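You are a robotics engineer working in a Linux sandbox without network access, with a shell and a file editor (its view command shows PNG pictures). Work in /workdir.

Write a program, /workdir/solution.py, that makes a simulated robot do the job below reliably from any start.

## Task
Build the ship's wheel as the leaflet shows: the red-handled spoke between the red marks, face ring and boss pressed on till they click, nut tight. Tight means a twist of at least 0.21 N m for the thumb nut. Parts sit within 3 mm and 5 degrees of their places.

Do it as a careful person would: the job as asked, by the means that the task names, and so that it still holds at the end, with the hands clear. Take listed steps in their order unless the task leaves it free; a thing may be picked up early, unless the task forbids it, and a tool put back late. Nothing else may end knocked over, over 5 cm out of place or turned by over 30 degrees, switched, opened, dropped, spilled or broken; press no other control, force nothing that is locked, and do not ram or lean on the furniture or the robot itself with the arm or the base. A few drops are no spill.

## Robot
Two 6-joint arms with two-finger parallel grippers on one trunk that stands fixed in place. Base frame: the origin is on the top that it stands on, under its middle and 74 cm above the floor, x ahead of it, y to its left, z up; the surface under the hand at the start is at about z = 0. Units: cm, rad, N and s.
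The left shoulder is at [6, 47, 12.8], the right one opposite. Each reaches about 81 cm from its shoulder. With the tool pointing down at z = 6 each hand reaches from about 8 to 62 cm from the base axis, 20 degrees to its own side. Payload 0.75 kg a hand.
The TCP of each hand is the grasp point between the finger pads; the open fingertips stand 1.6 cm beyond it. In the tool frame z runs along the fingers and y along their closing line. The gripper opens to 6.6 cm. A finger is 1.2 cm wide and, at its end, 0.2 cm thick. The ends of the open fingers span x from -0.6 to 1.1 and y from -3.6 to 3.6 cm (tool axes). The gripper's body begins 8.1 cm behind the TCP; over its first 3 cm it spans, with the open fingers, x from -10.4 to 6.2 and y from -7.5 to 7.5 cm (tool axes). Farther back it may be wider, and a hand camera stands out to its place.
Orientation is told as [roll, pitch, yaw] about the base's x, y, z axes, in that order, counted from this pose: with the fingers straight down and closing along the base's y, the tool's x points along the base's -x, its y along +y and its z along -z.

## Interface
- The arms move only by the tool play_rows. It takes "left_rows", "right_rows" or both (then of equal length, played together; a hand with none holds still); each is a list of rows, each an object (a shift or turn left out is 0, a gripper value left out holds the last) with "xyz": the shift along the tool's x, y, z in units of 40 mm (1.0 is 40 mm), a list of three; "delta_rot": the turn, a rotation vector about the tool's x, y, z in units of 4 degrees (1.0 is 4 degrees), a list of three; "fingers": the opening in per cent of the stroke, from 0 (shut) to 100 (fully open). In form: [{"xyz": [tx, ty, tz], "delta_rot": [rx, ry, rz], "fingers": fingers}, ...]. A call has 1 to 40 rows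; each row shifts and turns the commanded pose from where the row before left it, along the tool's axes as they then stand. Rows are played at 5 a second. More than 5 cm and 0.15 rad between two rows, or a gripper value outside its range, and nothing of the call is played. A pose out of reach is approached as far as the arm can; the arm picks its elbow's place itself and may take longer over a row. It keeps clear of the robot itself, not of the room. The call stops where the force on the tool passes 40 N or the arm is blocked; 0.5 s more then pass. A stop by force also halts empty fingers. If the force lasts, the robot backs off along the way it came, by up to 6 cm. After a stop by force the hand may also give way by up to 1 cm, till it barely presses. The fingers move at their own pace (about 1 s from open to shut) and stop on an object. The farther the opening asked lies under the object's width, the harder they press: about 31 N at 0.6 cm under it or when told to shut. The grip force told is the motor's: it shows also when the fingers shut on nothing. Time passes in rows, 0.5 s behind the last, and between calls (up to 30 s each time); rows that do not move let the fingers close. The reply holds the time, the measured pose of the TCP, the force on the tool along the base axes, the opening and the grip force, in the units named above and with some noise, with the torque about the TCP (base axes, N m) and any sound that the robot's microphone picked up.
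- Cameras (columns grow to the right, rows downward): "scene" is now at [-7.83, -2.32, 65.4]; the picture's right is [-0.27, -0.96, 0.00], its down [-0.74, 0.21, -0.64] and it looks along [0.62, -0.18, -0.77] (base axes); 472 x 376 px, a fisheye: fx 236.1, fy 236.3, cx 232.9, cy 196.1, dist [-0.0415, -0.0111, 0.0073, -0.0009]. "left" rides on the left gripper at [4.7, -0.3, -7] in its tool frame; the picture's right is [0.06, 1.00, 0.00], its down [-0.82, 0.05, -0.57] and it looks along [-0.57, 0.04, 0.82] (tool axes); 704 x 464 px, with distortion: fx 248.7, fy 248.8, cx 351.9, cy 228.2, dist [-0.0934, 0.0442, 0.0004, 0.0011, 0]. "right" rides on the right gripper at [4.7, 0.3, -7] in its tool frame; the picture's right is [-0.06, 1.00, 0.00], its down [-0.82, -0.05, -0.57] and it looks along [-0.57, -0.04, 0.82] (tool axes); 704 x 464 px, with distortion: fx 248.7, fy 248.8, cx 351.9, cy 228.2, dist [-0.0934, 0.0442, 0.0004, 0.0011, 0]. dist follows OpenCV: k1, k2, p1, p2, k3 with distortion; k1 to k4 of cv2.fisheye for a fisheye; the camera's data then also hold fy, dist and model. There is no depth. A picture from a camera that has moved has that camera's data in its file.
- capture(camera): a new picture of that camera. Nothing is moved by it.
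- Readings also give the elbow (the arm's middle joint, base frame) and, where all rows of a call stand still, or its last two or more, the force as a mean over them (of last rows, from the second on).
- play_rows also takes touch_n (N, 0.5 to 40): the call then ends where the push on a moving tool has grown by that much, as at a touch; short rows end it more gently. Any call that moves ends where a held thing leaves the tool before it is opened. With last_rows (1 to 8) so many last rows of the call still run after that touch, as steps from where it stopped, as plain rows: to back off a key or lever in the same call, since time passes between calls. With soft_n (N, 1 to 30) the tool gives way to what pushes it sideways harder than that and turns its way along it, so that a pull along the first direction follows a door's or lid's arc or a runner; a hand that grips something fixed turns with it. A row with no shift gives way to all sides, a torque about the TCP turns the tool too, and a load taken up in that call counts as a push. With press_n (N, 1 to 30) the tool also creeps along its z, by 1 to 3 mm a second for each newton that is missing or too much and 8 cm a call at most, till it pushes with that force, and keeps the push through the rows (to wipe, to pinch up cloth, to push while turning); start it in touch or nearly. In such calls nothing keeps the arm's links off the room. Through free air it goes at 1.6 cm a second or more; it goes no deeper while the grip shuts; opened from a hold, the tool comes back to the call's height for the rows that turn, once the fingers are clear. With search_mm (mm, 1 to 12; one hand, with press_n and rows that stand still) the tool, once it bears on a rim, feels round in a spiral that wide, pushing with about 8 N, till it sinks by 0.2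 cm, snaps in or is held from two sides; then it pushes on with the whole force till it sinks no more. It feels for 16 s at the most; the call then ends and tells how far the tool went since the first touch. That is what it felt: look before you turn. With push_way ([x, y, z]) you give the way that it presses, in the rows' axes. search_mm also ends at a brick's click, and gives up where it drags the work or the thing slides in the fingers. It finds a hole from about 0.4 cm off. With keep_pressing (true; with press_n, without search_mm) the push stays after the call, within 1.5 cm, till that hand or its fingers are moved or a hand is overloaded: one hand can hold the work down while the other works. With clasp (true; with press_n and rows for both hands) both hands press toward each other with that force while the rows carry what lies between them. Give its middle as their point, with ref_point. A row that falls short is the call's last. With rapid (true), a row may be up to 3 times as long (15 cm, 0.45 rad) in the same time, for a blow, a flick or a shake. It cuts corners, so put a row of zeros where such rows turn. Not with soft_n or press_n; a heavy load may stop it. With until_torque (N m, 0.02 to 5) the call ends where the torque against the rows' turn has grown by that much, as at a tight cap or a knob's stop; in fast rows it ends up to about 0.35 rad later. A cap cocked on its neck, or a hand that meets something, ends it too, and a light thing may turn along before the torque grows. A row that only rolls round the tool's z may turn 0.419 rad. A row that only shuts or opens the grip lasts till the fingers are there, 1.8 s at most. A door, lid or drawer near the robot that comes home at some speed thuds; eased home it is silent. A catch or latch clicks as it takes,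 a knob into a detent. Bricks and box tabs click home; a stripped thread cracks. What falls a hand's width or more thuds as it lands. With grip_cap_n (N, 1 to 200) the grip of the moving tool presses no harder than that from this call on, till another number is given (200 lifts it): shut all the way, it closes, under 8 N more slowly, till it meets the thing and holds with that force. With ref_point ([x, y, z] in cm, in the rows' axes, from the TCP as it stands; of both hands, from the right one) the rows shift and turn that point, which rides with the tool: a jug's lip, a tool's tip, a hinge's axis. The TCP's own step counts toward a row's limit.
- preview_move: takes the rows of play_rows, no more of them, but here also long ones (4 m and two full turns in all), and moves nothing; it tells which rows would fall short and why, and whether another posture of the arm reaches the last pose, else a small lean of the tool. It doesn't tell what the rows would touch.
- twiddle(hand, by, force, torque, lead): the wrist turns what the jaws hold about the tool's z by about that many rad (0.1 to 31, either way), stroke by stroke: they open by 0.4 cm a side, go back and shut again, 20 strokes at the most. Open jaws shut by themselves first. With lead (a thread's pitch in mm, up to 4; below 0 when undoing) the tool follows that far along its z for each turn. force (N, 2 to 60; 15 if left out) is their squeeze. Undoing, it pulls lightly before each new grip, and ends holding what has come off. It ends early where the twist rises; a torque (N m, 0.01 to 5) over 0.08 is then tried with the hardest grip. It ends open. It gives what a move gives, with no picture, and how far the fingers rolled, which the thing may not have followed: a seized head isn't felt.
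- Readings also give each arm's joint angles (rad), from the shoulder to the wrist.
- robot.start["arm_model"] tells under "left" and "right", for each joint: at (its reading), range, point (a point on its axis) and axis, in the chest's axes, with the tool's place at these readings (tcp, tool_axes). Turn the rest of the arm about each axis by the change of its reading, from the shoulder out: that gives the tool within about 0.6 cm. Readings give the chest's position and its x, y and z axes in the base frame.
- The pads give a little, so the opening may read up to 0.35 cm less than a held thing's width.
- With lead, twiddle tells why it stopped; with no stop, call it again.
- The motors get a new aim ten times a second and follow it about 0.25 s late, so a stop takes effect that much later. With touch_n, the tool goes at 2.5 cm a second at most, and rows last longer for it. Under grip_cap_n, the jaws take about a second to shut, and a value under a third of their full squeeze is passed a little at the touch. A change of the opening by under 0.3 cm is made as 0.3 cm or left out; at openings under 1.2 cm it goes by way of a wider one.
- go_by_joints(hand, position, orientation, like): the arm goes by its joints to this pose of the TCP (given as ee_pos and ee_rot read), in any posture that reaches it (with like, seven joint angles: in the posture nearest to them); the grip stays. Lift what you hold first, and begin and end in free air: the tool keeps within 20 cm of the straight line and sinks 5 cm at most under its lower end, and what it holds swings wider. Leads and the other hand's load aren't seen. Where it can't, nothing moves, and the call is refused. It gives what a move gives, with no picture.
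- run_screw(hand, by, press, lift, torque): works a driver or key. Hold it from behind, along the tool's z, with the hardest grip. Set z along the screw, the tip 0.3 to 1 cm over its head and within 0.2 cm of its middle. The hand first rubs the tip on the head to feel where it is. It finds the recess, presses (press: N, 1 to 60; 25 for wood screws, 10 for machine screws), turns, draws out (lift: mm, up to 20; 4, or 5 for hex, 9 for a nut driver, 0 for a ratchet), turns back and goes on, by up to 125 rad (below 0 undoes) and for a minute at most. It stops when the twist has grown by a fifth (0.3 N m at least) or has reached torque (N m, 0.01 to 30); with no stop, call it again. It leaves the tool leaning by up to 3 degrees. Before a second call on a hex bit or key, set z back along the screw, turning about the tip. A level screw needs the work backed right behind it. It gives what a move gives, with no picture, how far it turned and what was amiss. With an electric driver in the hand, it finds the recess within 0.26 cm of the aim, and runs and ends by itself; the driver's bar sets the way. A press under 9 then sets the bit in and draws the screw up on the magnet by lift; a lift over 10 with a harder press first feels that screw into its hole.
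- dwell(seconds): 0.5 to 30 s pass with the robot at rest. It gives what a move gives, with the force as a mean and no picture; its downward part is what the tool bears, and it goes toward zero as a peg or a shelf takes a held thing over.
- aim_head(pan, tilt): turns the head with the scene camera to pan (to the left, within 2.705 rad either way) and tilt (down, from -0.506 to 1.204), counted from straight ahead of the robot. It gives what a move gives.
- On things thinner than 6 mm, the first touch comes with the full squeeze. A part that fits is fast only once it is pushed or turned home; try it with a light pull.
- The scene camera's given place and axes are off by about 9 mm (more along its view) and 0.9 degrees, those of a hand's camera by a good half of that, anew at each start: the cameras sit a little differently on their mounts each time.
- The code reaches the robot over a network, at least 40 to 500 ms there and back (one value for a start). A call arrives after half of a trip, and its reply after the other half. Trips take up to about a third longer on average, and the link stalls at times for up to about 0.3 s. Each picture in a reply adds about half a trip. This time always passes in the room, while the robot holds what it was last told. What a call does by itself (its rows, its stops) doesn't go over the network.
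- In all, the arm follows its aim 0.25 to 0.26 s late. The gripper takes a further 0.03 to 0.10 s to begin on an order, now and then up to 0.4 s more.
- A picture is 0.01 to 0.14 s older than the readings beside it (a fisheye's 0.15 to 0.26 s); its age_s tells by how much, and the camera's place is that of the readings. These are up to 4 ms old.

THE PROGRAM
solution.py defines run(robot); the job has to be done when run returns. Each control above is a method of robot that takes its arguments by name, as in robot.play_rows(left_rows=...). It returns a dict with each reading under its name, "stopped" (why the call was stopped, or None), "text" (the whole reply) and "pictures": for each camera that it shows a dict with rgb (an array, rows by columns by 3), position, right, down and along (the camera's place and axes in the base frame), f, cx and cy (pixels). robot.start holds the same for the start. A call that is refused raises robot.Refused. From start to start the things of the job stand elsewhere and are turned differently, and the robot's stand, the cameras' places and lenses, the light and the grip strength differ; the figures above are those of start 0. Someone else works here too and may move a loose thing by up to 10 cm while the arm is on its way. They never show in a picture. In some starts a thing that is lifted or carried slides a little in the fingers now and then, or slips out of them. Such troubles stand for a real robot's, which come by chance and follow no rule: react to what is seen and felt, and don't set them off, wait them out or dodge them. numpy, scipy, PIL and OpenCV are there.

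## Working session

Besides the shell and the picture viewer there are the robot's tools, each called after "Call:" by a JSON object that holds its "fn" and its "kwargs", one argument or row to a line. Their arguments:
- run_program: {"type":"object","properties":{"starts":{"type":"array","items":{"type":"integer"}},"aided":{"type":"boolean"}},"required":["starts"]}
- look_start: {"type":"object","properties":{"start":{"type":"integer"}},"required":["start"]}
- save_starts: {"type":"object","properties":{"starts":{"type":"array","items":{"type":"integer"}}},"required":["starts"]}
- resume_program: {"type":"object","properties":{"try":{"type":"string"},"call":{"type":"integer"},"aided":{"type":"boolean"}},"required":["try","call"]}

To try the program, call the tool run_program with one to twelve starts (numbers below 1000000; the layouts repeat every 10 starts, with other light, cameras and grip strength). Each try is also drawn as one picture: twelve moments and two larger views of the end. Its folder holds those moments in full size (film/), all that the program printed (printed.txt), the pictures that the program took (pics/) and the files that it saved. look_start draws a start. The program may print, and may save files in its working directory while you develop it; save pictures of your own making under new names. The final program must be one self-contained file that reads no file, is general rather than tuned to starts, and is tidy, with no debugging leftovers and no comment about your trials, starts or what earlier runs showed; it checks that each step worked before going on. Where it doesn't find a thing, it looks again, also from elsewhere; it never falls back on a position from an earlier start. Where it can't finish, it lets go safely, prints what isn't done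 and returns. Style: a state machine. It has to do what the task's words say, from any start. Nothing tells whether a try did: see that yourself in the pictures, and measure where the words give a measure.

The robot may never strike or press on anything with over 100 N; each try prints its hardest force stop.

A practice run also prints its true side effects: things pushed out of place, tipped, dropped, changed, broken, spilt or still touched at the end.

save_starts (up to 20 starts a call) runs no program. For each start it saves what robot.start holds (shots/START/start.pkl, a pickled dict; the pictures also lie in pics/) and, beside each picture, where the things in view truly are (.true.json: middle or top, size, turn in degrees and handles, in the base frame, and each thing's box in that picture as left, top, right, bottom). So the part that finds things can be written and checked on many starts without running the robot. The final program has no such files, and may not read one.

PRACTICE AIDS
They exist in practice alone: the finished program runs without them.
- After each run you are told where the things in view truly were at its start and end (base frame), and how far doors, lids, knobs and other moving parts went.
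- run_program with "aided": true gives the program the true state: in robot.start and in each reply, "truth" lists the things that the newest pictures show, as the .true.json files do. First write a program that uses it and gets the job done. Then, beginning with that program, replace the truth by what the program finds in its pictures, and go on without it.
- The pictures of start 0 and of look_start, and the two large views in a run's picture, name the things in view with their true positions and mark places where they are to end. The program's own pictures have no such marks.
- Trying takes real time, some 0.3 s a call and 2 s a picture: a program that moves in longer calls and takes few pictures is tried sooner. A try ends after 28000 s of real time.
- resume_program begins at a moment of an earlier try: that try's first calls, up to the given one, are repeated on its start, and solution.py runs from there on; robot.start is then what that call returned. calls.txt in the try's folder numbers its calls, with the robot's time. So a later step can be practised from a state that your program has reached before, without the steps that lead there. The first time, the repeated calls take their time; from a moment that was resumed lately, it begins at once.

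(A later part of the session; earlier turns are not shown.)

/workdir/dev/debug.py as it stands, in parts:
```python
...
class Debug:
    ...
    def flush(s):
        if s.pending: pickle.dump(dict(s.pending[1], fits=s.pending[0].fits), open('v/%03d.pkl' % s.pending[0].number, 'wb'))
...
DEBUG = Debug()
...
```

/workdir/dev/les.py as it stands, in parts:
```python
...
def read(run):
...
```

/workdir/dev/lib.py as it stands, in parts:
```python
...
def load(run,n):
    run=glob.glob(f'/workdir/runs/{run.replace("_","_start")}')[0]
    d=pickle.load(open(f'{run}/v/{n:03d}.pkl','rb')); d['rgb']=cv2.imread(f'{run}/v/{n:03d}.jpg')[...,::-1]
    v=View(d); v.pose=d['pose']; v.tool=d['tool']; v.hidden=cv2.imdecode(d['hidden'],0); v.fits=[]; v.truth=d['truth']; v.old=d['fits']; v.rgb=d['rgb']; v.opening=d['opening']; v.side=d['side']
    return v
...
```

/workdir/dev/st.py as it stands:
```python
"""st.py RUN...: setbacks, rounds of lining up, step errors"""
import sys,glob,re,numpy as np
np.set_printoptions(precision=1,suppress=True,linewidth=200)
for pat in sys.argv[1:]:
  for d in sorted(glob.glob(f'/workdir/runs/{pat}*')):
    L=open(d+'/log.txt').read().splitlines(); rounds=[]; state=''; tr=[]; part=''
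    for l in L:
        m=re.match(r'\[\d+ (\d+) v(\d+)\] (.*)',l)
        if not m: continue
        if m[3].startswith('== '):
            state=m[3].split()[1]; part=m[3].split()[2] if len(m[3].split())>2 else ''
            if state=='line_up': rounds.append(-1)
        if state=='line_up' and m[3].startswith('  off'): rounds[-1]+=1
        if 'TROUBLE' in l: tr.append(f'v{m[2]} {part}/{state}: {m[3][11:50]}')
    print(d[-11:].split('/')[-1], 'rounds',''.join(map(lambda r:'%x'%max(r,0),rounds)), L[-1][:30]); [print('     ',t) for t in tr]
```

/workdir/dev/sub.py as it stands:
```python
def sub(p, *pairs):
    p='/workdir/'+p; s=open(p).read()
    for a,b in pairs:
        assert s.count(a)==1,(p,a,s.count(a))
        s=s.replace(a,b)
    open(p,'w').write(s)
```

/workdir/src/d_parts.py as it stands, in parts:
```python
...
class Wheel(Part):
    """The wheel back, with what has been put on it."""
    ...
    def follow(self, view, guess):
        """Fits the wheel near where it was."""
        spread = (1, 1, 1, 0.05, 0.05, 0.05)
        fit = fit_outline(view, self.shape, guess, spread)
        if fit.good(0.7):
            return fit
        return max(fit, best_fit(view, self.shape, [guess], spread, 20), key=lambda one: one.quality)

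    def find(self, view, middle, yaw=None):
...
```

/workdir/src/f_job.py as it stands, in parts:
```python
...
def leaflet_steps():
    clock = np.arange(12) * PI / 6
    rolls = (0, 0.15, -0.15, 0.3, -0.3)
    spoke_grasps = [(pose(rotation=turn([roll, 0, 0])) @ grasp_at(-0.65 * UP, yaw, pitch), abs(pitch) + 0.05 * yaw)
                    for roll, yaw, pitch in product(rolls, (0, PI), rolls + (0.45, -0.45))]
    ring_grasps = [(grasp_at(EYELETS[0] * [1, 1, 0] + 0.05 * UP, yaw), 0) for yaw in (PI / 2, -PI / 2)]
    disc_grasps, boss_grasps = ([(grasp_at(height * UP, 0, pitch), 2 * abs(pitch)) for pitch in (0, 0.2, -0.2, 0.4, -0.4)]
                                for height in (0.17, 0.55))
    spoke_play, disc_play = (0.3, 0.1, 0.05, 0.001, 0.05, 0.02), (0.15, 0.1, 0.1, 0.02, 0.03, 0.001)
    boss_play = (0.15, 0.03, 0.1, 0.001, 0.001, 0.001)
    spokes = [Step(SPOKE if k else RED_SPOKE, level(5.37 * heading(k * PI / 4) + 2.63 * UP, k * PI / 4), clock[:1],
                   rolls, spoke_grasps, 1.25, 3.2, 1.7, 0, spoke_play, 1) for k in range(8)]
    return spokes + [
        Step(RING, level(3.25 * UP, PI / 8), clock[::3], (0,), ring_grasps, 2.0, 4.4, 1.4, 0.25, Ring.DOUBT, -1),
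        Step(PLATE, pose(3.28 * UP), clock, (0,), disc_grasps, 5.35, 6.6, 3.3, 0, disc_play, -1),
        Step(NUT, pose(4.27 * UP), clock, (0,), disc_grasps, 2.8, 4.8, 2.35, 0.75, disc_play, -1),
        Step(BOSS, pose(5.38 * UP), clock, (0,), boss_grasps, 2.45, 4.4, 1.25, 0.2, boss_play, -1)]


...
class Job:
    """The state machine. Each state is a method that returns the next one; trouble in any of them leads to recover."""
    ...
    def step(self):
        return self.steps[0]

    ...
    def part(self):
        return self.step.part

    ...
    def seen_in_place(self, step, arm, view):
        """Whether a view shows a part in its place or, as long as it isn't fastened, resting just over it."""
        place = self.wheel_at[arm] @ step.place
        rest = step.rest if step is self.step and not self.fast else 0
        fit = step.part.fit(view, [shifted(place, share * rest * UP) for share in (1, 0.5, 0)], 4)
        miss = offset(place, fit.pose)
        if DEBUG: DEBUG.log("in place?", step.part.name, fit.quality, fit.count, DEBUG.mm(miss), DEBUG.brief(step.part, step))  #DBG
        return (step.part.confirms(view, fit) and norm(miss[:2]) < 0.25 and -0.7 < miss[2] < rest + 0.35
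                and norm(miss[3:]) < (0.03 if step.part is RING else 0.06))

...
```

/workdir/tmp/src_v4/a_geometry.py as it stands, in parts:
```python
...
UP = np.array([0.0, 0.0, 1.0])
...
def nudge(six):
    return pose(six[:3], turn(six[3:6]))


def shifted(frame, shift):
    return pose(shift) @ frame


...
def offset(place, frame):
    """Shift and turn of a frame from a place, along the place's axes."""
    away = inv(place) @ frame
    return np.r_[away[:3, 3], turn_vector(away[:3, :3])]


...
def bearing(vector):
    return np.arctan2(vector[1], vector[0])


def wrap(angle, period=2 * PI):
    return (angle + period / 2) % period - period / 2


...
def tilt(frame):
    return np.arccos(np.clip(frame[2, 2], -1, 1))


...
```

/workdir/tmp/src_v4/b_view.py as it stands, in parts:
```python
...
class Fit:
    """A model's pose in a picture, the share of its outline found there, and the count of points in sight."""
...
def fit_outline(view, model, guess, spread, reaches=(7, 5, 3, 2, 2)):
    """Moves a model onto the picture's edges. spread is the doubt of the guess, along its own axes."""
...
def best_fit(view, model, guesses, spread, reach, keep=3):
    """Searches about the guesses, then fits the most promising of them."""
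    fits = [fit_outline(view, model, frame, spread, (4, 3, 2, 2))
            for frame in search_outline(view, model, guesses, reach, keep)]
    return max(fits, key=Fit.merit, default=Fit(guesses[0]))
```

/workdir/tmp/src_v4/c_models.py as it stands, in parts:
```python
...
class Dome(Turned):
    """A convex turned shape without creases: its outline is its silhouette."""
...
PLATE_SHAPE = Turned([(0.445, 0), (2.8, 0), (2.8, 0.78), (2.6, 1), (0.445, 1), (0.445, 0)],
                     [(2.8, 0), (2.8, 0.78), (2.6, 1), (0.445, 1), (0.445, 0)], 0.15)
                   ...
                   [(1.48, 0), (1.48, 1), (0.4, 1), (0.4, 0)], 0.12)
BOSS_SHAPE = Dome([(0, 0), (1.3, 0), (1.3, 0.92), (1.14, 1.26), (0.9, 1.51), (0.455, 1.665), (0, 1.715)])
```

Call:
{"fn": "run_program", "kwargs": {
  "starts": [44,38,47,49,45,42],
  "aided": true
}}

```text
start 44: the program ran to its end; ended at 1160 s after 920 calls; force stops 0; side effects: none; picture: runs/026_start44/film.png
truly, at the start (base frame, cm): wheel back middle [25.2, 8.2, 3.1], turned 86.0 degrees; red handled spoke middle [30.3, 31.1, 2.3], turned -90.0 degrees; spoke middle [30.3, 27.3, 2.3], turned -90.0 degrees; spoke middle [30.3, 23.5, 2.3], turned -90.0 degrees; spoke middle [30.4, 50.1, 2.3], turned -90.0 degrees; spoke middle [30.4, 46.3, 2.3], turned -90.0 degrees; spoke middle [30.4, 42.5, 2.3], turned -90.0 degrees; spoke middle [30.3, 38.7, 2.3], turned -90.0 degrees; spoke middle [30.3, 34.9, 2.3], turned -90.0 degrees; hub plate middle [32.1, -21.4, 1.4], turned -82.0 degrees; face ring middle [32.1, -21.4, 2.2], turned -82.0 degrees; thumb nut middle [39.6, -38.9, 1.4], turned 140.0 degrees; red boss middle [32.0, -38.7, 1.8], turned 98.0 degrees; wheel parts board middle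 [32.7, -25.3, 0.8], turned -82.0 degrees; wheel parts board middle [29.8, 36.9, 1.3], turned -90.0 degrees; leaflet middle [60.3, 5.8, 13.3], turned -93.0 degrees
truly, at the end (base frame, cm): wheel back middle [25.1, 8.3, 3.1], turned 86.0 degrees; red handled spoke middle [17.1, 8.9, 2.6], turned 86.0 degrees; spoke middle [25.6, 16.2, 2.6], turned -3.0 degrees; spoke middle [19.9, 14.3, 2.6], turned 41.0 degrees; spoke middle [30.2, 2.4, 2.6], turned -139.0 degrees; spoke middle [24.5, 0.5, 2.6], turned 176.0 degrees; spoke middle [19.1, 3.1, 2.6], turned 131.0 degrees; spoke middle [32.9, 7.8, 2.6], turned -94.0 degrees; spoke middle [31.0, 13.5, 2.6], turned -49.0 degrees; hub plate middle [25.1, 8.3, 3.9], turned -87.0 degrees; face ring middle [25.1, 8.3, 4.0], turned -94.0 degrees; thumb nut middle [25.1, 8.3, 4.8], turned 153.0 degrees; red boss middle [25.1, 8.3, 6.3], turned 127.0 degrees; wheel parts board middle [29.8, 36.8, 1.3], turned -90.0 degrees; wheel parts board middle [32.7, -25.3, 0.8], turned -82.0 degrees
Setback with the boss: it has caught on something.
The wheel is built.

start 38: the program ran to its end; ended at 1296 s after 985 calls; force stops 0; side effects: none; picture: runs/026_start38/film.png
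truly, at the start (base frame, cm): wheel back middle [32.4, 2.8, 3.1], turned -35.0 degrees; red handled spoke middle [30.0, 30.1, 2.3], turned -100.0 degrees; spoke middle [29.4, 26.3, 2.3], turned -100.0 degrees; spoke middle [28.7, 22.6, 2.3], turned -100.0 degrees; spoke middle [33.4, 48.8, 2.3], turned -100.0 degrees; spoke middle [32.7, 45.0, 2.3], turned -100.0 degrees; spoke middle [32.0, 41.3, 2.3], turned -100.0 degrees; spoke middle [31.4, 37.5, 2.3], turned -100.0 degrees; spoke middle [30.7, 33.8, 2.3], turned -100.0 degrees; hub plate middle [30.9, -33.2, 1.4], turned -88.0 degrees; face ring middle [30.1, -28.7, 2.2], turned 74.0 degrees; thumb nut middle [35.9, -48.6, 1.4], turned -88.0 degrees; red boss middle [26.3, -47.2, 1.8], turned -174.0 degrees; wheel parts board middle [31.0, -37.2, 0.8], turned -88.0 degrees; leaflet middle [59.4, 2.6, 13.3], turned -94.0 degrees; wheel parts board middle [30.5, 35.9, 1.3], turned -100.0 degrees
truly, at the end (base frame, cm): wheel back middle [32.3, 2.9, 3.1], turned -36.0 degrees; red handled spoke middle [37.0, 9.3, 2.6], turned -36.0 degrees; spoke middle [38.8, -1.7, 2.6], turned -126.0 degrees; spoke middle [40.1, 4.2, 2.6], turned -80.0 degrees; spoke middle [24.6, 1.6, 2.6], turned 100.0 degrees; spoke middle [31.0, 10.8, 2.6], turned 9.0 degrees; spoke middle [25.9, 7.4, 2.6], turned 54.0 degrees; spoke middle [27.7, -3.6, 2.6], turned 144.0 degrees; spoke middle [33.7, -4.9, 2.6], turned -171.0 degrees; hub plate middle [32.4, 2.9, 3.9], turned -57.0 degrees; face ring middle [32.3, 2.9, 4.0], turned 54.0 degrees; thumb nut middle [32.3, 2.9, 4.8], turned -67.0 degrees; red boss middle [32.3, 2.9, 6.3], turned -147.0 degrees; wheel parts board middle [30.5, 35.9, 1.3], turned -100.0 degrees; wheel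 parts board middle [31.0, -37.2, 0.8], turned -88.0 degrees
Setback with the hub plate: it isn't seen in its place.
Setback with the thumb nut: the wheel is not where it was.
The wheel is built.

start 47: the program ran to its end; ended at 1429 s after 984 calls; force stops 0; side effects: none; picture: runs/026_start47/film.png
truly, at the start (base frame, cm): wheel back middle [26.4, 1.5, 3.1], turned -19.0 degrees; red handled spoke middle [27.7, 32.4, 2.3], turned -98.0 degrees; spoke middle [27.2, 28.6, 2.3], turned -98.0 degrees; spoke middle [26.6, 24.9, 2.3], turned -98.0 degrees; spoke middle [30.4, 51.2, 2.3], turned -98.0 degrees; spoke middle [29.9, 47.4, 2.3], turned -98.0 degrees; spoke middle [29.3, 43.7, 2.3], turned -98.0 degrees; spoke middle [28.8, 39.9, 2.3], turned -98.0 degrees; spoke middle [28.3, 36.1, 2.3], turned -98.0 degrees; hub plate middle [23.7, -44.7, 1.4], turned 66.0 degrees; face ring middle [34.3, -27.2, 2.2], turned -87.0 degrees; thumb nut middle [39.7, -42.4, 1.4], turned -87.0 degrees; red boss middle [32.1, -41.2, 1.8], turned -132.0 degrees; wheel parts board middle [34.6, -31.2, 0.8], turned -87.0 degrees; leaflet middle [60.1, 1.2, 13.3], turned -91.0 degrees; wheel parts board middle [28.0, 38.2, 1.3], turned -98.0 degrees
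truly, at the end (base frame, cm): wheel back middle [26.4, 1.5, 3.1], turned -19.0 degrees; red handled spoke middle [28.9, 8.9, 2.6], turned -19.0 degrees; spoke middle [33.8, -0.9, 2.6], turned -109.0 degrees; spoke middle [33.5, 5.0, 2.6], turned -63.0 degrees; spoke middle [24.0, -6.0, 2.6], turned 161.0 degrees; spoke middle [22.9, 8.6, 2.6], turned 26.0 degrees; spoke middle [19.0, 4.0, 2.6], turned 71.0 degrees; spoke middle [19.4, -2.0, 2.6], turned 116.0 degrees; spoke middle [29.9, -5.6, 2.6], turned -154.0 degrees; hub plate middle [26.4, 1.5, 3.9], turned 108.0 degrees; face ring middle [26.4, 1.5, 4.0], turned -18.0 degrees; thumb nut middle [26.4, 1.5, 4.8], turned 133.0 degrees; red boss middle [26.4, 1.5, 6.3], turned -121.0 degrees; wheel parts board middle [28.0, 38.2, 1.3], turned -98.0 degrees; wheel parts board middle [34.6, -31.2, 0.8], turned -87.0 degrees
Setback with the thumb nut: a move was stopped: stopped (right hand): the held thing left the tool; the commanded pose is now the measured one.
Setback with the thumb nut: a move was stopped: stopped (right hand): the held thing left the tool; the commanded pose is now the measured one.
The wheel is built.

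start 49: the program ran to its end; ended at 1118 s after 907 calls; force stops 0; side effects: none; picture: runs/026_start49/film.png
truly, at the start (base frame, cm): wheel back middle [25.5, 0.2, 3.1], turned 33.0 degrees; red handled spoke middle [29.8, 32.6, 2.3], turned -102.0 degrees; spoke middle [29.0, 28.8, 2.3], turned -102.0 degrees; spoke middle [28.2, 25.1, 2.3], turned -102.0 degrees; spoke middle [33.7, 51.1, 2.3], turned -102.0 degrees; spoke middle [32.9, 47.4, 2.3], turned -102.0 degrees; spoke middle [32.2, 43.7, 2.3], turned -102.0 degrees; spoke middle [31.4, 40.0, 2.3], turned -102.0 degrees; spoke middle [30.6, 36.3, 2.3], turned -102.0 degrees; hub plate middle [29.2, -32.1, 1.4], turned -89.0 degrees; face ring middle [28.7, -33.0, 2.2], turned -3.0 degrees; thumb nut middle [34.0, -47.6, 1.4], turned -89.0 degrees; red boss middle [25.0, -47.7, 1.8], turned -89.0 degrees; leaflet middle [59.9, 7.2, 13.3], turned -87.0 degrees; wheel parts board middle [30.4, 38.3, 1.3], turned -102.0 degrees; wheel parts board middle [29.3, -36.1, 0.8], turned -89.0 degrees
truly, at the end (base frame, cm): wheel back middle [25.5, 0.1, 3.1], turned 33.0 degrees; red handled spoke middle [21.3, 6.7, 2.6], turned 33.0 degrees; spoke middle [32.1, 4.4, 2.6], turned -57.0 degrees; spoke middle [27.1, 7.8, 2.6], turned -12.0 degrees; spoke middle [29.9, -6.5, 2.6], turned -147.0 degrees; spoke middle [17.8, 1.8, 2.6], turned 78.0 degrees; spoke middle [19.0, -4.1, 2.6], turned 123.0 degrees; spoke middle [23.8, -7.6, 2.6], turned 168.0 degrees; spoke middle [33.2, -1.5, 2.6], turned -102.0 degrees; hub plate middle [25.5, 0.1, 3.9], turned -85.0 degrees; face ring middle [25.5, 0.1, 4.0], turned -57.0 degrees; thumb nut middle [25.5, 0.1, 4.8], turned -115.0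 degrees; red boss middle [25.5, 0.1, 6.3], turned -55.0 degrees; wheel parts board middle [29.3, -36.1, 0.8], turned -89.0 degrees; wheel parts board middle [30.4, 38.2, 1.3], turned -102.0 degrees; leaflet middle [59.9, 7.2, 13.3], turned -87.0 degrees
truly, parts that move: left small pail handle turns from 0 (shut) to 266 (open) degrees: -0 at the start, -0 to -0 on the way, -0 at the end
The wheel is built.

start 45: the program ran to its end; ended at 1122 s after 904 calls; force stops 0; side effects: none; picture: runs/026_start45/film.png
truly, at the start (base frame, cm): wheel back middle [29.9, -0.3, 3.1], turned 161.0 degrees; red handled spoke middle [35.7, 29.0, 2.3], turned -98.0 degrees; spoke middle [35.2, 25.3, 2.3], turned -98.0 degrees; spoke middle [34.7, 21.5, 2.3], turned -98.0 degrees; spoke middle [38.2, 47.9, 2.3], turned -98.0 degrees; spoke middle [37.7, 44.1, 2.3], turned -98.0 degrees; spoke middle [37.2, 40.3, 2.3], turned -98.0 degrees; spoke middle [36.7, 36.6, 2.3], turned -98.0 degrees; spoke middle [36.2, 32.8, 2.3], turned -98.0 degrees; hub plate middle [41.1, -17.8, 1.2], turned 7.0 degrees; face ring middle [28.1, -32.5, 2.2], turned -178.0 degrees; thumb nut middle [34.6, -45.0, 1.4], turned -86.0 degrees; red boss middle [25.6, -45.6, 1.8], turned -86.0 degrees; wheel parts board middle [29.4, -33.8, 0.8], turned -86.0 degrees; wheel parts board middle [35.9, 34.9, 1.3], turned -98.0 degrees; leaflet middle [61.0, 1.5, 13.3], turned -90.0 degrees
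truly, at the end (base frame, cm): wheel back middle [29.9, -0.4, 3.1], turned 161.0 degrees; red handled spoke middle [27.4, -7.8, 2.6], turned 161.0 degrees; spoke middle [22.7, -3.9, 2.6], turned 116.0 degrees; spoke middle [26.4, 6.8, 2.6], turned 26.0 degrees; spoke middle [22.5, 2.1, 2.6], turned 71.0 degrees; spoke middle [37.3, -2.9, 2.6], turned -108.0 degrees; spoke middle [33.4, -7.4, 2.6], turned -154.0 degrees; spoke middle [36.9, 3.1, 2.6], turned -64.0 degrees; spoke middle [32.4, 7.1, 2.6], turned -18.0 degrees; hub plate middle [29.9, -0.4, 3.9], turned 20.0 degrees; face ring middle [29.9, -0.4, 4.0], turned 161.0 degrees; thumb nut middle [29.9, -0.4, 4.8], turned -102.0 degrees; red boss middle [29.9, -0.4, 6.3], turned -74.0 degrees; wheel parts board middle [29.4, -33.8, 0.8], turned -86.0 degrees; wheel parts board middle [35.9, 34.9, 1.3], turned -98.0 degrees
The wheel is built.

start 42: the program ran to its end; ended at 1357 s after 942 calls; force stops 0; side effects: none; picture: runs/026_start42/film.png
truly, at the start (base frame, cm): wheel back middle [29.7, 1.7, 3.1], turned -31.0 degrees; red handled spoke middle [35.9, 30.9, 2.3], turned -93.0 degrees; spoke middle [35.7, 27.1, 2.3], turned -93.0 degrees; spoke middle [35.5, 23.3, 2.3], turned -93.0 degrees; spoke middle [36.9, 49.9, 2.3], turned -93.0 degrees; spoke middle [36.7, 46.1, 2.3], turned -93.0 degrees; spoke middle [36.5, 42.3, 2.3], turned -93.0 degrees; spoke middle [36.3, 38.5, 2.3], turned -93.0 degrees; spoke middle [36.1, 34.7, 2.3], turned -93.0 degrees; hub plate middle [29.5, -29.3, 1.4], turned -76.0 degrees; face ring middle [29.5, -29.3, 2.2], turned -76.0 degrees; thumb nut middle [37.7, -43.3, 1.4], turned -76.0 degrees; red boss middle [29.0, -45.5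, 1.8], turned -76.0 degrees; wheel parts board middle [30.5, -33.2, 0.8], turned -76.0 degrees; leaflet middle [60.4, 3.5, 13.3], turned -91.0 degrees; wheel parts board middle [35.6, 36.7, 1.3], turned -93.0 degrees
truly, at the end (base frame, cm): wheel back middle [29.6, 1.7, 3.1], turned -31.0 degrees; red handled spoke middle [33.7, 8.4, 2.6], turned -31.0 degrees; spoke middle [31.5, -5.9, 2.6], turned -166.0 degrees; spoke middle [37.2, 3.6, 2.6], turned -76.0 degrees; spoke middle [36.4, -2.3, 2.6], turned -121.0 degrees; spoke middle [27.8, 9.3, 2.6], turned 14.0 degrees; spoke middle [22.0, -0.2, 2.6], turned 104.0 degrees; spoke middle [22.9, 5.8, 2.6], turned 59.0 degrees; spoke middle [25.6, -5.0, 2.6], turned 149.0 degrees; hub plate middle [29.6, 1.6, 3.9], turned -78.0 degrees; face ring middle [29.6, 1.7, 4.0], turned -121.0 degrees; thumb nut middle [29.6, 1.7, 4.8], turned -112.0 degrees; red boss middle [29.6, 1.7, 6.3], turned -77.0 degrees; wheel parts board middle [30.5, -33.2, 0.8], turned -76.0 degrees; wheel parts board middle [35.6, 36.7, 1.3], turned -93.0 degrees
truly, parts that move: left small pail handle turns from 0 (shut) to 266 (open) degrees: -0 at the start, -0 to -0 on the way, -0 at the end
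The wheel is built.
```

```bash
cd /workdir; python3 dev/st.py 026 | cut -c1-200; grep -B24 -A14 "TROUBLE it has caught" runs/026_start44/log.txt | cut -c1-150; grep -B8 -A8 "TROUBLE" runs/026_start38/log.txt | cut -c1-150
```

```text
026_start38 rounds 121211322124 [978 1286 v129] == finish boss
      v97 hub/check: it isn't seen in its place
      v107 thumb/screw_nut: the wheel is not where it was
026_start42 rounds 212313212121 [935 1346 v123] == finish boss
026_start44 rounds 1111122111134 [913 1150 v123] == finish boss
      v116 boss/lower: it has caught on something
026_start45 rounds 111112111232 [897 1113 v117] == finish boss
026_start47 rounds 112111112522 [977 1418 v129] == finish boss
      v98 thumb/carry: a move was stopped: stopped (right hand
      v102 thumb/carry: a move was stopped: stopped (right hand
026_start49 rounds 112111212123 [900 1109 v119] == finish boss
[843 1083 v110] lying 1.0 64 [ 32.358 -38.285   0.713] [ 1.2  1.   6.   0.  -0.  -0. ]
[843 1083 v110] == grip boss 1 right
[851 1091 v110] gripped 2.41 [ 0.3  0.  -0.1 -0.4 -0.2  0.1]
[853 1093 v110] == carry boss 1 right
[860 1104 v110] == line_up boss 1 right
[861 1104 v111] held 0.886 44 [-1.   0.1  2.8 -0.4 -0.2  0.1]
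[861 1104 v111] wheel 0.767 473 [ 0.9 -1.  -0.1  0.1  0.1 -0.2] T[25.1, 8.3, 3.1] 86/0
[861 1104 v111]   off [ 0.1  2.4 52.3 -0.  -0.   0. ] T[0.0, -0.1, 11.4] 127/1
[865 1107 v112] held 0.929 42 [-1.3  0.2  3.3 -0.4 -0.2  0.1]
[865 1107 v112] wheel 0.783 368 [-0.1 -0.3  0.2 -0.2 -0.  -0.2] T[25.1, 8.3, 3.1] 86/0
[865 1107 v112]   off [ 1.5  0.4 11.2  0.2  0.   0. ] T[-0.1, 0.1, 7.3] 126/1
[868 1109 v113] held 0.976 42 [-1.2  0.2  3.2 -0.4 -0.2  0.1]
[868 1109 v113] wheel 0.776 375 [ 0.4 -0.4 -0.5  0.1 -0.1  0.1] T[25.1, 8.3, 3.1] 86/0
[868 1109 v113]   off [-1.2  0.6 12.2  0.   0.   0. ] T[0.2, 0.0, 7.4] 126/1
[871 1111 v114] held 0.952 42 [-1.3  0.2  3.3 -0.4 -0.2  0.1]
[871 1111 v114] wheel 0.774 368 [-0.3  0.4  0.5 -0.1  0.1 -0. ] T[25.1, 8.3, 3.1] 86/0
[871 1111 v114]   off [ 0.  -0.   9.5  0.4 -0.1  0. ] T[0.1, 0.1, 7.1] 126/1
[871 1111 v114] == lower boss 1 right
[874 1113 v115] held 0.955 44 [-0.8  0.1  2.6 -0.4 -0.2  0.1]
[874 1113 v115] wheel 0.733 359 [-0.1  0.4  0.1  0.1 -0.  -0.1] T[25.1, 8.3, 3.1] 86/0
[874 1113 v115]   off [-1.1 -2.   5.6 -0.8  0.2  0. ] T[0.2, 0.3, 6.9] 127/9
[876 1115 v116] held 0.833 42 [-1.1  0.1  2.8 -0.4 -0.2  0.1]
[876 1115 v116] wheel 0.754 358 [-0.1 -0.3 -0.2 -0.   0.   0. ] T[25.1, 8.3, 3.1] 86/0
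[876 1115 v116]   off [-1.  -1.8  5.8 -0.8  0.2  0. ] T[0.2, 0.3, 6.9] 127/10
[876 1115 v116] !! TROUBLE it has caught on something
[877 1115 v116]    truth [([25.1, 8.3, 3.1], 86.0, 0), ([25.3, 8.6, 6.9], 127.0, 10)]
[877 1115 v116] == recover boss 1 right
[878 1117 v116] == carry boss 1 right
[885 1124 v116] == line_up boss 1 right
[886 1124 v117]   slid? 0.786 0.738 [-0. -0.  0. -0.  0.  0.]
[886 1124 v117] held 0.786 42 [-1.1  0.1  2.8 -0.4 -0.2  0.1]
[886 1124 v117] wheel 0.758 467 [ 0.3  0.1 -0.1 -0.1 -0.   0.2] T[25.1, 8.3, 3.1] 86/0
[886 1124 v117]   off [-0.  -0.1 48.4  0.2  0.1  0. ] T[0.1, 0.1, 11.1] 127/11
[890 1128 v118] held 0.841 44 [-1.   0.1  2.7 -0.4 -0.2  0.1]
[890 1128 v118] wheel 0.768 367 [-0.4 -0.5  1.3 -0.1  0.1 -0.1] T[25.1, 8.3, 3.1] 86/0
[890 1128 v118]   off [ 1.1  0.2  9.9  0.  -0.1  0. ] T[-0.1, 0.1, 7.3] 127/11
[893 1130 v119] held 0.886 44 [-0.8  0.   2.5 -0.4 -0.2  0.1]
[893 1130 v119] wheel 0.749 390 [ 0.3  0.1 -1.3 -0.  -0.1 -0. ] T[25.1, 8.3, 3.1] 86/0
[893 1130 v119]   off [ 0.4 -0.7 16.4 -0.   0.   0. ] T[0.0, 0.1, 8.0] 127/11
[676 870 v96]   slid? 0.804 0.813 [ 0.2 -0.  -0.2 -0.  -0.2  0. ]
[676 870 v96] held 0.804 224 [ 1.6  0.   0.6 -0.1  0.3  0. ]
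[676 870 v96] wheel 0.787 268 [-0.3 -0.  -0.5  0.1  0.1  0.1] T[32.4, 2.8, 3.1] -35/0
[676 870 v96]   off [ 0.3  0.2 -0.   0.1 -0.1  0. ] T[0.0, 0.0, 3.9] -57/0
[676 870 v96] == release hub plate 3 right
[681 877 v96] == check hub plate 3 right
[682 877 v97] wheel 0.809 340 [ 0.1 -0.4 -1.1 -0.  -0.1 -0.2] T[32.4, 2.8, 3.1] -35/0
[682 877 v97] in place? hub plate 0.476 294 [ 0.7  0.  -2.3 -0.5 -7.4 -0. ] T[0.0, 0.0, 3.9] -57/0
[682 877 v97] !! TROUBLE it isn't seen in its place
[683 877 v97]    truth [([32.4, 2.8, 3.1], -35.0, 0), ([32.4, 2.8, 3.9], -57.0, 0)]
[683 877 v97] == recover hub plate 3 right
[688 883 v97] == survey hub plate 3 right
[696 892 v98] wheel 0.677 679 [ 1.6 -0.3  2.8 -0.2 -0.1  0. ] T[32.4, 2.8, 3.1] -35/0
[696 892 v98] in place? hub plate 0.549 297 [ 0.4  0.9 -1.2  3.   0.2 -0. ] T[0.0, 0.0, 3.9] -57/0
[701 899 v99] wheel 0.692 653 [-0.9  0.1 -2.   0.2  0.2  0.1] T[32.4, 2.8, 3.1] -35/0
[701 899 v99] in place? hub plate 0.635 301 [ 0.2  0.5 -0.5  1.7  0.9  0. ] T[0.0, 0.0, 3.9] -57/0
[701 899 v99] == fasten hub plate 3 right
--
[743 951 v105]   off [-0.4 -0.2  7.2  0.  -0.1  0. ] T[0.0, 0.0, 5.6] -33/0
[743 951 v105] == release thumb nut 2 right
[748 958 v105] == check thumb nut 2 right
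[749 958 v106] wheel 0.789 460 [ 0.  -0.  -0.9  0.1 -0.2 -0.3] T[32.4, 2.8, 3.1] -35/0
[749 958 v106] in place? thumb nut 0.888 143 [ 0.2 -0.2  6.7 -0.4 -0.4  0. ] T[0.0, 0.0, 5.6] -33/0
[749 958 v106] == fasten thumb nut 2 right
[749 958 v106] == screw_nut thumb nut 2 right
[762 976 v107] wheel 0.352 435 [ 0.7  0.6  0.2  2.3 -0.6  0.1] T[32.4, 2.8, 3.1] -35/0
[762 976 v107] !! TROUBLE the wheel is not where it was
[763 976 v107]    truth [([32.4, 2.8, 3.1], -35.0, 0), ([32.4, 2.8, 5.6], -33.0, 0)]
[763 976 v107] == recover thumb nut 2 left
[769 985 v107] == find_wheel thumb nut 2 left
[778 996 v107] == survey thumb nut 2 left
[784 1004 v108] wheel 0.692 682 [ 8.6 -1.8  0.8 -0.2  0.3  0.1] T[32.4, 2.8, 3.1] -35/0
[784 1004 v108] in place? thumb nut 0.871 140 [ 0.1 -0.3  6.8 -0.2 -0.3  0. ] T[0.0, 0.0, 5.6] -33/0
[784 1004 v108] == fasten thumb nut 2 left
[784 1004 v108] == screw_nut thumb nut 2 left
```

```bash
cd /workdir && grep -B10 -A14 "TROUBLE" runs/026_start47/log.txt | cut -c1-190
```

```text
[682 958 v96] == find_part thumb nut 2 right
[690 969 v97] found [(0.95, [40.6, -42.6, 0.7])]
[690 969 v97] == plan_grasp thumb nut 2 right
[690 969 v97] grasp right 0.176 [ 0.  0. -1.] 0.0
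[690 969 v97] == approach thumb nut 2 right
[697 984 v98] lying 0.817 142 [ 40.57  -42.621   0.858] [ 0.   0.1  2.   0.7 -0.4  0. ]
[697 984 v98] == grip thumb nut 2 right
[705 993 v98] gripped 2.88 [ 0.4  0.   0.3 -0.3  0.  -0. ]
[707 996 v98] == carry thumb nut 2 right
[708 997 v98]    >> go_by_joints {'stopped': 'stopped (right hand): the held thing left the tool; the commanded pose is now the measured one', 'stopped (right hand)': 'the held thing left th
[708 997 v98] !! TROUBLE a move was stopped: stopped (right hand): the held thing left the tool; the commanded pose is now the measured one
[709 997 v98]    truth [([26.4, 1.5, 3.1], -19.0, 0), ([40.2, -42.4, 1.4], -84.0, 0)]
[709 997 v98] == recover thumb nut 2 right
[717 1006 v98] == survey thumb nut 2 right
[725 1019 v99] wheel 0.731 711 [-0.2 -0.7  0.2 -0.1 -0.1  0. ] T[26.4, 1.5, 3.1] -19/0
[725 1019 v99] in place? thumb nut 0.225 142 [ 5.4 -3.6  4.6  0.2  0.3 -0. ] T[13.8, -43.9, 1.4] -84/0
[730 1027 v100] wheel 0.756 684 [-0.1 -0.1  2.1 -0.1  0.  -0.1] T[26.4, 1.5, 3.1] -19/0
[730 1027 v100] in place? thumb nut 0.322 143 [ 4.7 -2.2  6.6  0.1 -0.7 -0. ] T[13.8, -43.9, 1.4] -84/0
[730 1027 v100] == find_part thumb nut 2 right
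[736 1036 v101] found [(1.0, [41.1, -42.6, 0.2])]
[736 1036 v101] == plan_grasp thumb nut 2 right
[736 1036 v101] grasp right 0.197 [ 0.  0. -1.] 0.0
[736 1036 v101] == approach thumb nut 2 right
[743 1052 v102] lying 0.844 141 [ 41.071 -42.564   0.822] [ 0.8 -0.2  6.2 -0.8 -1.2  0. ]
[743 1052 v102] == grip thumb nut 2 right
[751 1062 v102] gripped 2.88 [-0.4  0.  -0.5 -0.2  0.1 -0.1]
[753 1064 v102] == carry thumb nut 2 right
[755 1067 v102]    >> go_by_joints {'stopped': 'stopped (right hand): the held thing left the tool; the commanded pose is now the measured one', 'stopped (right hand)': 'the held thing left 
[755 1067 v102] !! TROUBLE a move was stopped: stopped (right hand): the held thing left the tool; the commanded pose is now the measured one
[756 1067 v102]    truth [([26.4, 1.5, 3.1], -19.0, 0), ([40.2, -42.4, 1.4], -75.0, 0)]
[756 1067 v102] == recover thumb nut 2 right
[763 1076 v102] == survey thumb nut 2 right
[771 1090 v103] wheel 0.712 711 [ 0.5  0.1 -2.4 -0.  -0.1  0. ] T[26.4, 1.5, 3.1] -19/0
[771 1090 v103] in place? thumb nut 0.245 143 [ 5.7 -4.4  2.5  0.7  0.5 -0. ] T[13.8, -43.9, 1.4] -75/0
[776 1097 v104] wheel 0.747 684 [-1.   0.5  0.8 -0.1  0.2 -0. ] T[26.4, 1.5, 3.1] -19/0
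[776 1097 v104] in place? thumb nut 0.268 142 [-2.1 -1.8  1.   1.1 -0.5  0. ] T[13.8, -43.9, 1.4] -75/0
[776 1097 v104] == find_part thumb nut 2 right
[782 1107 v105] found [(1.0, [41.1, -42.7, 0.4])]
[782 1107 v105] == plan_grasp thumb nut 2 right
[782 1107 v105] grasp right 0.229 [ 0.  0. -1.] 0.0
[782 1107 v105] == approach thumb nut 2 right
[789 1122 v106] lying 0.923 142 [ 41.095 -42.67    0.702] [-0.5 -0.5  2.9  0.3 -0.  -0. ]
[789 1122 v106] == grip thumb nut 2 right
```

```bash
cd /workdir && tail -28 runs/026_start44/log.txt | grep -v "wheel 0" | cut -c1-150; python3 dev/show.py 026_38 97 107 -f 2
```

```text
[886 1124 v117]   off [-0.  -0.1 48.4  0.2  0.1  0. ] T[0.1, 0.1, 11.1] 127/11
[890 1128 v118] held 0.841 44 [-1.   0.1  2.7 -0.4 -0.2  0.1]
[890 1128 v118]   off [ 1.1  0.2  9.9  0.  -0.1  0. ] T[-0.1, 0.1, 7.3] 127/11
[893 1130 v119] held 0.886 44 [-0.8  0.   2.5 -0.4 -0.2  0.1]
[893 1130 v119]   off [ 0.4 -0.7 16.4 -0.   0.   0. ] T[0.0, 0.1, 8.0] 127/11
[896 1132 v120] held 0.932 44 [-0.7  0.1  2.4 -0.4 -0.2  0.1]
[896 1132 v120]   off [-0.8 -1.  15.4 -0.3  0.1  0. ] T[0.1, 0.1, 7.9] 127/10
[899 1134 v121] held 0.886 44 [-0.9  0.1  2.6 -0.4 -0.2  0.1]
[899 1134 v121]   off [ 0.8  0.6 10.   0.3 -0.2  0. ] T[-0.1, 0.0, 7.3] 127/11
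[899 1134 v121] == lower boss 1 right
[903 1137 v122] held 0.833 42 [-1.   0.   2.7 -0.4 -0.2  0.1]
[903 1137 v122]   off [-0.1  0.2  2.2 -0.1  0.3  0. ] T[0.0, 0.1, 6.5] 127/10
[903 1137 v122] == press_held_boss boss 1 right
[904 1140 v122] press 6 False [(array([25.097,  8.584,  7.494]), [-0.3, 0.1, 11.3])]
[905 1142 v122] press 11 False [(array([25.066,  8.554,  7.393]), [-0.1, 0.9, 15.0])]
[906 1144 v122]    >> play_rows {'heard': 'snap'}
[906 1144 v122] press 16 True [(array([25.087,  8.544,  7.323]), [1.6, 2.1, 18.4])]
[907 1146 v122] == release boss 1 right
[912 1150 v122] == check boss 1 right
[913 1150 v123] in place? boss 0.578 64 [ 3.   2.9  4.6 -0.  -0.  -0. ] T[0.0, 0.0, 6.3] 127/0
[913 1150 v123] == fasten boss 1 right
[913 1150 v123] == finish boss 1 right
```

View /workdir/tmp/m.png

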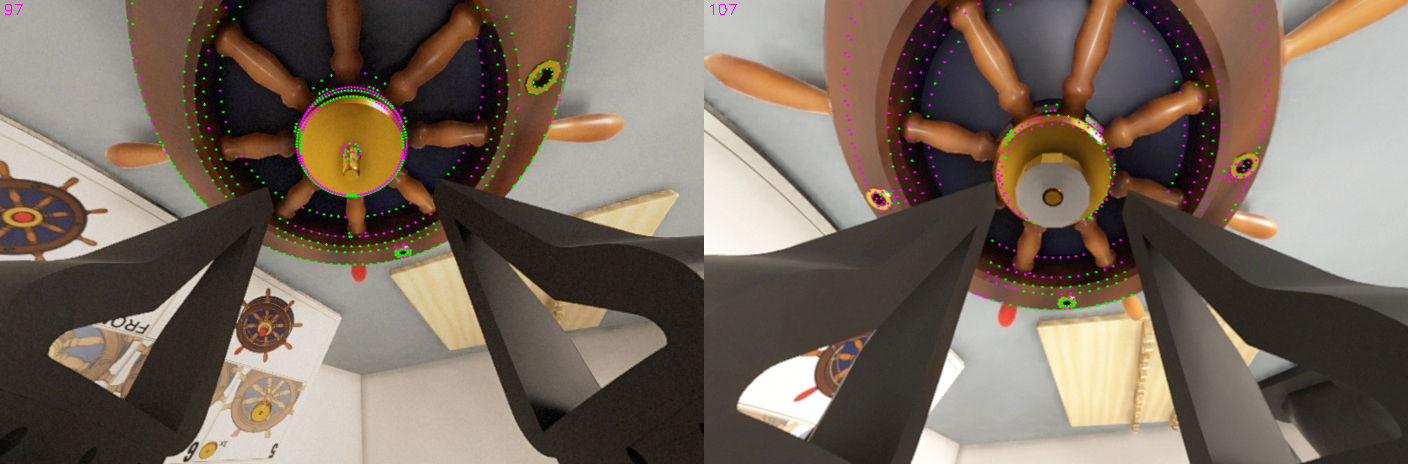

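```bash
cd /workdir && export OMP_NUM_THREADS=1 OPENBLAS_NUM_THREADS=1 && cat > dev/w107.py <<'E'
exec(open('/workdir/dev/lib.py').read())
mm=lambda six: np.r_[six[:3] * 10, np.degrees(six[3:])].round(1)
steps=leaflet_steps(); W=Wheel([(s.part.shape,s.place) for s in steps[:10]])
v=load('026_38',107)
for f in v.old: print(f[0],f[1][:3,3],round(f[3].mean(),2),round(bearing(f[1][:,0]),3),round(tilt(f[1]),3))
for n in (108,109,110):
    f=[f for f in load('026_38',n).old if f[0]=='WheelShape'][-1]; print(n,f[1][:3,3],bearing(f[1][:,0]),tilt(f[1]),f[3].mean())
g=[f for f in load('026_38',109).old if f[0]=='WheelShape'][-1][1]
f=W.follow(v,g); print(f.quality,mm(offset(g,f.pose)))
E
python3 dev/w107.py; grep -n "wheel 0" runs/026_start38/log.txt | sed -n '/v8[0-9]/p' | cut -c1-120; grep "calibration left" runs/026_start38/log.txt | tail -1
```

```text
WheelShape [33.28  3.89 -0.22] 0.35 0.964 0.039
WheelShape [33.34  3.95 -0.2 ] 0.34 0.969 0.018
WheelShape [33.44  3.97 -0.28] 0.28 0.338 0.034
WheelShape [33.56  3.94 -0.2 ] 0.31 0.011 0.015
WheelShape [33.48  4.02 -0.29] 0.32 0.159 0.026
WheelShape [33.39  3.97 -0.22] 0.27 0.721 0.038
WheelShape [33.45  4.01 -0.27] 0.32 0.95 0.025
WheelShape [33.37  4.01 -0.28] 0.34 0.939 0.027
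108 [33.44  3.6   0.08] 0.9631827645465647 0.0067780994347898475 0.6920821114369502
109 [33.27  3.62  0.13] 0.9590292974374738 0.01196039738741114 0.7299771167048055
110 [33.33  3.62  0.12] 0.9586403497839381 0.010058854481991064 0.7238605898123325
0.6937901498929336 [ 0.1 -0.7  0.8 -0.4 -0.  -0.2]
296:[564 744 v80] wheel 0.861 606 [ 0.5  0.2 -1.8 -0.7 -0.6  0.3] T[32.4, 2.8, 3.1] -35/0
299:[573 754 v82] wheel 0.88 424 [-0.1 -1.6  2.  -0.3 -0.   0. ] T[32.4, 2.8, 3.1] -35/0
302:[578 757 v84] wheel 0.821 252 [ 0.1 -0.2  0.5  0.1 -0.2  0. ] T[32.4, 2.8, 3.1] -35/0
305:[582 760 v86] wheel 0.836 280 [-0.2 -0.1  0.1  0.1  0.2  0. ] T[32.4, 2.8, 3.1] -35/0
309:[587 764 v88] wheel 0.85 207 [ 0.2 -0.1  1.1 -0.2  0.   0.1] T[32.4, 2.8, 3.1] -35/0
313:[593 770 v89] wheel 0.842 203 [-0.1 -0.1  0.4 -0.2 -0.1 -0.2] T[32.4, 2.8, 3.1] -35/0
[89 130 v14] calibration left [-0.001  0.688 -0.07  -4.273  0.131  2.125] [-0.024 -0.008 -0.04  -0.    -0.001 -0.    33.361  3.672  0.958] [0.026 0.029 0.074 0.001 0.003 0.002]
```

```bash
cd /workdir && export OMP_NUM_THREADS=1 OPENBLAS_NUM_THREADS=1 && python3 - <<'E'
exec(open('/workdir/dev/sub.py').read())
sub('src/d_parts.py',
('''        return max(fit, best_fit(view, self.shape, [guess], spread, 20), key=lambda one: one.quality)
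''','''        guesses = [shifted(guess, height * UP) for height in (0, -0.25, 0.25, -0.5, 0.5, -0.75, 0.75)]
        return max(fit, best_fit(view, self.shape, guesses, spread, 20), key=lambda one: one.quality)
'''))
sub('src/f_job.py',
('''        fit = step.part.fit(view, [shifted(place, share * rest * UP) for share in (1, 0.5, 0)], 4)
''','''        guesses = [shifted(place, height * UP) for height in sorted({0, rest / 2, rest})]
        fit = max(step.part.fit(view, guesses, 4),
                  *(fit_outline(view, step.part.shape, guess, np.repeat([0.03, 0.002], 3), (3, 2, 2)) for guess in guesses),
                  key=Fit.merit)
'''))
E
cat >> dev/w107.py <<'E'
g0=[f for f in load('026_38',89).old if f[0]=='WheelShape'][-1][1]
print('from side view',mm(offset(g,g0))); t=time.time(); f=W.follow(v,g0); print(f.quality,mm(offset(g,f.pose)),time.time()-t)
rng=np.random.default_rng(0)
for k in range(12):
    d=rng.normal(size=6)*[.3,.3,.3,.008,.008,.01]; f=W.follow(v,g@nudge(d)); print(mm(d),round(f.quality,2),mm(offset(g,f.pose)))
v=load('026_38',97); w=[f for f in v.old if f[0]=='WheelShape'][-1][1]; p=w@steps[9].place
f=fit_outline(v,PLATE_SHAPE,p,np.repeat([0.03, 0.002], 3),(3,2,2)); print(f.quality,mm(offset(p,f.pose)))
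v=load('026_44',123); w=[f for f in v.old if f[0]=='WheelShape'][-1][1]; p=w@steps[11].place
f=fit_outline(v,BOSS_SHAPE,p,np.repeat([0.03, 0.002], 3),(3,2,2)); print(f.quality,mm(offset(p,f.pose)))
E
python3 dev/w107.py | tail -15
```

```text
0.6901709401709402 [ 0.1 -0.7  0.8 -0.4 -0.  -0.2] 0.7411110401153564
[ 0.4 -0.4  1.9  0.  -0.2  0.2] 0.69 [ 0.1 -0.7  0.8 -0.4 -0.  -0.2]
[ 3.9  2.8 -2.1 -0.6 -0.3  0. ] 0.67 [ 0.1 -0.7  0.8 -0.4 -0.  -0.2]
[-7.  -0.7 -3.7 -0.3 -0.2 -0.2] 0.66 [ 0.1 -0.7  0.8 -0.4 -0.  -0.2]
[ 1.2  3.1 -0.4  0.6 -0.3  0.2] 0.71 [ 0.1 -0.8  0.8 -0.4 -0.  -0.3]
[ 2.7  0.3 -2.2 -0.4 -0.2  0.1] 0.68 [ 0.1 -0.8  0.8 -0.4 -0.1 -0.3]
[-3.  -0.6 -0.5  0.2  0.1  0.2] 0.66 [ 0.1 -0.7  0.8 -0.4 -0.  -0.2]
[-2.  -0.4  2.4  0.7 -0.6  0.9] 0.69 [ 0.1 -0.7  0.8 -0.4 -0.  -0.2]
[ 4.   2.3  0.8 -0.1  0.7  1.1] 0.68 [ 0.1 -0.7  0.8 -0.4 -0.  -0.2]
[ 5.4  3.9  1.1 -0.6 -0.   0.4] 0.69 [ 0.1 -0.7  0.8 -0.4 -0.  -0.2]
[-3.9  1.2  1.3  0.3 -0.5 -0.4] 0.68 [ 0.1 -0.8  0.8 -0.4 -0.  -0.2]
[-1.3 -3.5  5.2 -0.2  0.2 -0.1] 0.7 [ 0.1 -0.7  0.8 -0.4  0.  -0.2]
[ 4.8  4.   1.9 -1.   0.   0.4] 0.69 [ 0.1 -0.7  0.8 -0.4  0.1 -0.1]
0.7474747474747475 [ 0.5  0.1  0.1 -0.   0.  -0. ]
0.96875 [ 0.1  0.3 -0.1 -0.   0.  -0. ]
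```

```bash
cd /workdir && ls dev; cat dev/full.py build.py; head -30 runs/025_start44/calls.txt | cut -c1-140; grep -l resume dev/*.py; ls runs | tr '\n' ' '
```

```text
base0.py
base1.py
basefit.py
bench_find.py
bias.py
bossfit.py
bossfit2.py
bshow.py
col1.py
core.py
debug.py
e1.py
e2.py
e3.py
e4.py
ffit.py
full.py
kerr.py
kerr2.py
kin.py
lathe.py
lathe2.py
lathe3.py
lathe4.py
les.py
lg.sh
lib.py
mnt.py
models.py
mont.py
moved.py
reach1.py
reach2.py
reach3.py
sag.py
show.py
st.py
sub.py
w107.py
wba.py
wfit.py
x1.py
x2.py
x3.py
x4.py
x5.py
x6.py
y1.py
y1a.py
y2.py
y3.py
y4.py
y5.py
y5a.py
y5b.py
def run(robot):
    job = Job(DEBUG.wrap(robot))
    try: job.run()
    finally: DEBUG.flush()
"""build.py [dev file ...]: with files, a practice build; without, the final one."""
import sys, glob, re
text = ''.join(open(f).read() for f in sorted(glob.glob('/workdir/src/*.py')))
if len(sys.argv) > 1:
    text += '\n\n' + open('/workdir/dev/debug.py').read()
    for f in sys.argv[1:]: text += '\n\n' + open('/workdir/dev/' + f).read()
else:
    text = ''.join(l for l in text.splitlines(True) if not l.rstrip().endswith('#DBG'))
    assert 'DEBUG' not in text
compile(text, 'solution.py', 'exec')
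open('/workdir/solution.py', 'w').write(text)
print(len(text.splitlines()), 'lines')
1 1.0 s go_by_joints
2 3.3 s play_rows
3 4.2 s go_by_joints
4 5.0 s go_by_joints
5 5.9 s go_by_joints
6 8.5 s play_rows
7 9.4 s go_by_joints
8 10.2 s go_by_joints
9 11.7 s play_rows
10 11.8 s capture
11 13.4 s play_rows
12 13.5 s capture
13 18.2 s go_by_joints
14 21.7 s play_rows
15 22.6 s go_by_joints
16 23.5 s go_by_joints
17 23.6 s capture
18 26.7 s go_by_joints
19 30.0 s play_rows
20 30.9 s go_by_joints
21 31.8 s go_by_joints
22 31.9 s capture
23 34.5 s go_by_joints
24 37.1 s play_rows
25 38.0 s go_by_joints
26 38.9 s go_by_joints
27 39.1 s capture
28 41.9 s go_by_joints
29 42.8 s go_by_joints
30 43.7 s go_by_joints
dev/x3.py
dev/x4.py
002_start1 003_start0 004_start0 005_start10 005_start8 006_start10 007_start10 008_start10 009_start10 010_start10 011_start1 011_start13 012_start1 012_start13 013_start1 013_start19 014_start22 014_start23 014_start24 014_start25 014_start26 014_start27 015_start20 015_start21 015_start28 015_start29 015_start33 015_start34 016_start20 016_start28 017_start20 017_start28 018_start20 019_start33 020_start33 021_start20 022_start21 022_start29 023_start20 023_start28 023_start33 024_start20 024_start32 024_start34 024_start35 024_start36 024_start37 025_start20 025_start38 025_start39 025_start41 025_start43 025_start44 026_start38 026_start42 026_start44 026_start45 026_start47 026_start49 
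```

```bash
cd /workdir && python3 - <<'E'
exec(open('/workdir/dev/sub.py').read())
sub('src/c_models.py',('BOSS_SHAPE = Dome([(0, 0), (1.3, 0), (1.3, 0.92), (1.14, 1.26), (0.9, 1.51), (0.455, 1.665), (0, 1.715)])','BOSS_SHAPE = Dome([(0, 0), (1.31, 0), (1.31, 0.92), (1.15, 1.26), (0.905, 1.51), (0.46, 1.665), (0, 1.715)])'))
sub('src/f_job.py',('for height in (0.17, 0.55))','for height in (0.17, 0.6))'))
E
cat > dev/resume.py <<'E'
def run(robot):
    spy = DEBUG.wrap(robot)
    print(list(robot.start)[:40], list(robot.start.get('pictures', {})))
    if 'arm_model' not in robot.start:
        spy.start = dict(pickle.load(open('/workdir/shots/%d/start.pkl' % SAVED, 'rb')), **robot.start)
    if 'scene' not in spy.start.get('pictures', {}):
        spy.start = dict(spy.start, pictures=robot.capture(camera='scene')['pictures'])
    job = Job(spy)
    try: job.run()
    finally: DEBUG.flush()
E
echo "SAVED = 44" > dev/saved.py; python3 build.py saved.py resume.py; grep -n "resume" -B2 -A6 dev/x3.py | head -30
```

```text
1770 lines
1:def resumed(robot, start):
2-    old = pickle.load(open(f'/workdir/shots/{start}/start.pkl', 'rb'))
3-    if not robot.start.get('left_ee_pos') : robot.start.update(robot.dwell(seconds=.5))
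4-    robot.start = {**old, **{k: v for k, v in robot.start.items() if k != 'pictures'}}
5-def save(c, name): 
6-    pickle.dump(({a.side: {k: v for k, v in a.__dict__.items() if k not in ('robot', 'chain')} for a in (c.left, c.right)}, {a.side: w for a, w in c.wheel_at.items()}), open(name + '.pkl', 'wb')); DEBUG.log('SAVED', name)
7-def load(c, path):
--
57-        arm.play([{}] * 12, press_n=f); DEBUG.log(arm.reply['text']); arm.rebase(); observe('press %d' % f)
58-def run(robot):
59:    robot = DEBUG.wrap(robot); resumed(robot, 10); c = Cell(robot)
60-    for k in range(8): c.wheel.shape.add(SPOKE_SHAPE, level(5.33 * heading(k * PI / 4) + 2.83 * UP, k * PI / 4), False)
61-    try:
62-        c.setup([c.left, c.right]); save(c, 'calibrated')
63-        ring(c); save(c, 'end')
64-    finally: DEBUG.flush()
```

Call:
{"fn": "save_starts", "kwargs": {
  "starts": [44,20]
}}

```text
shots/44: start.pkl, pics/000_scene.true.json, pics/000_right.true.json, pics/000_left.true.json
shots/20: start.pkl, pics/000_scene.true.json, pics/000_right.true.json, pics/000_left.true.json
```

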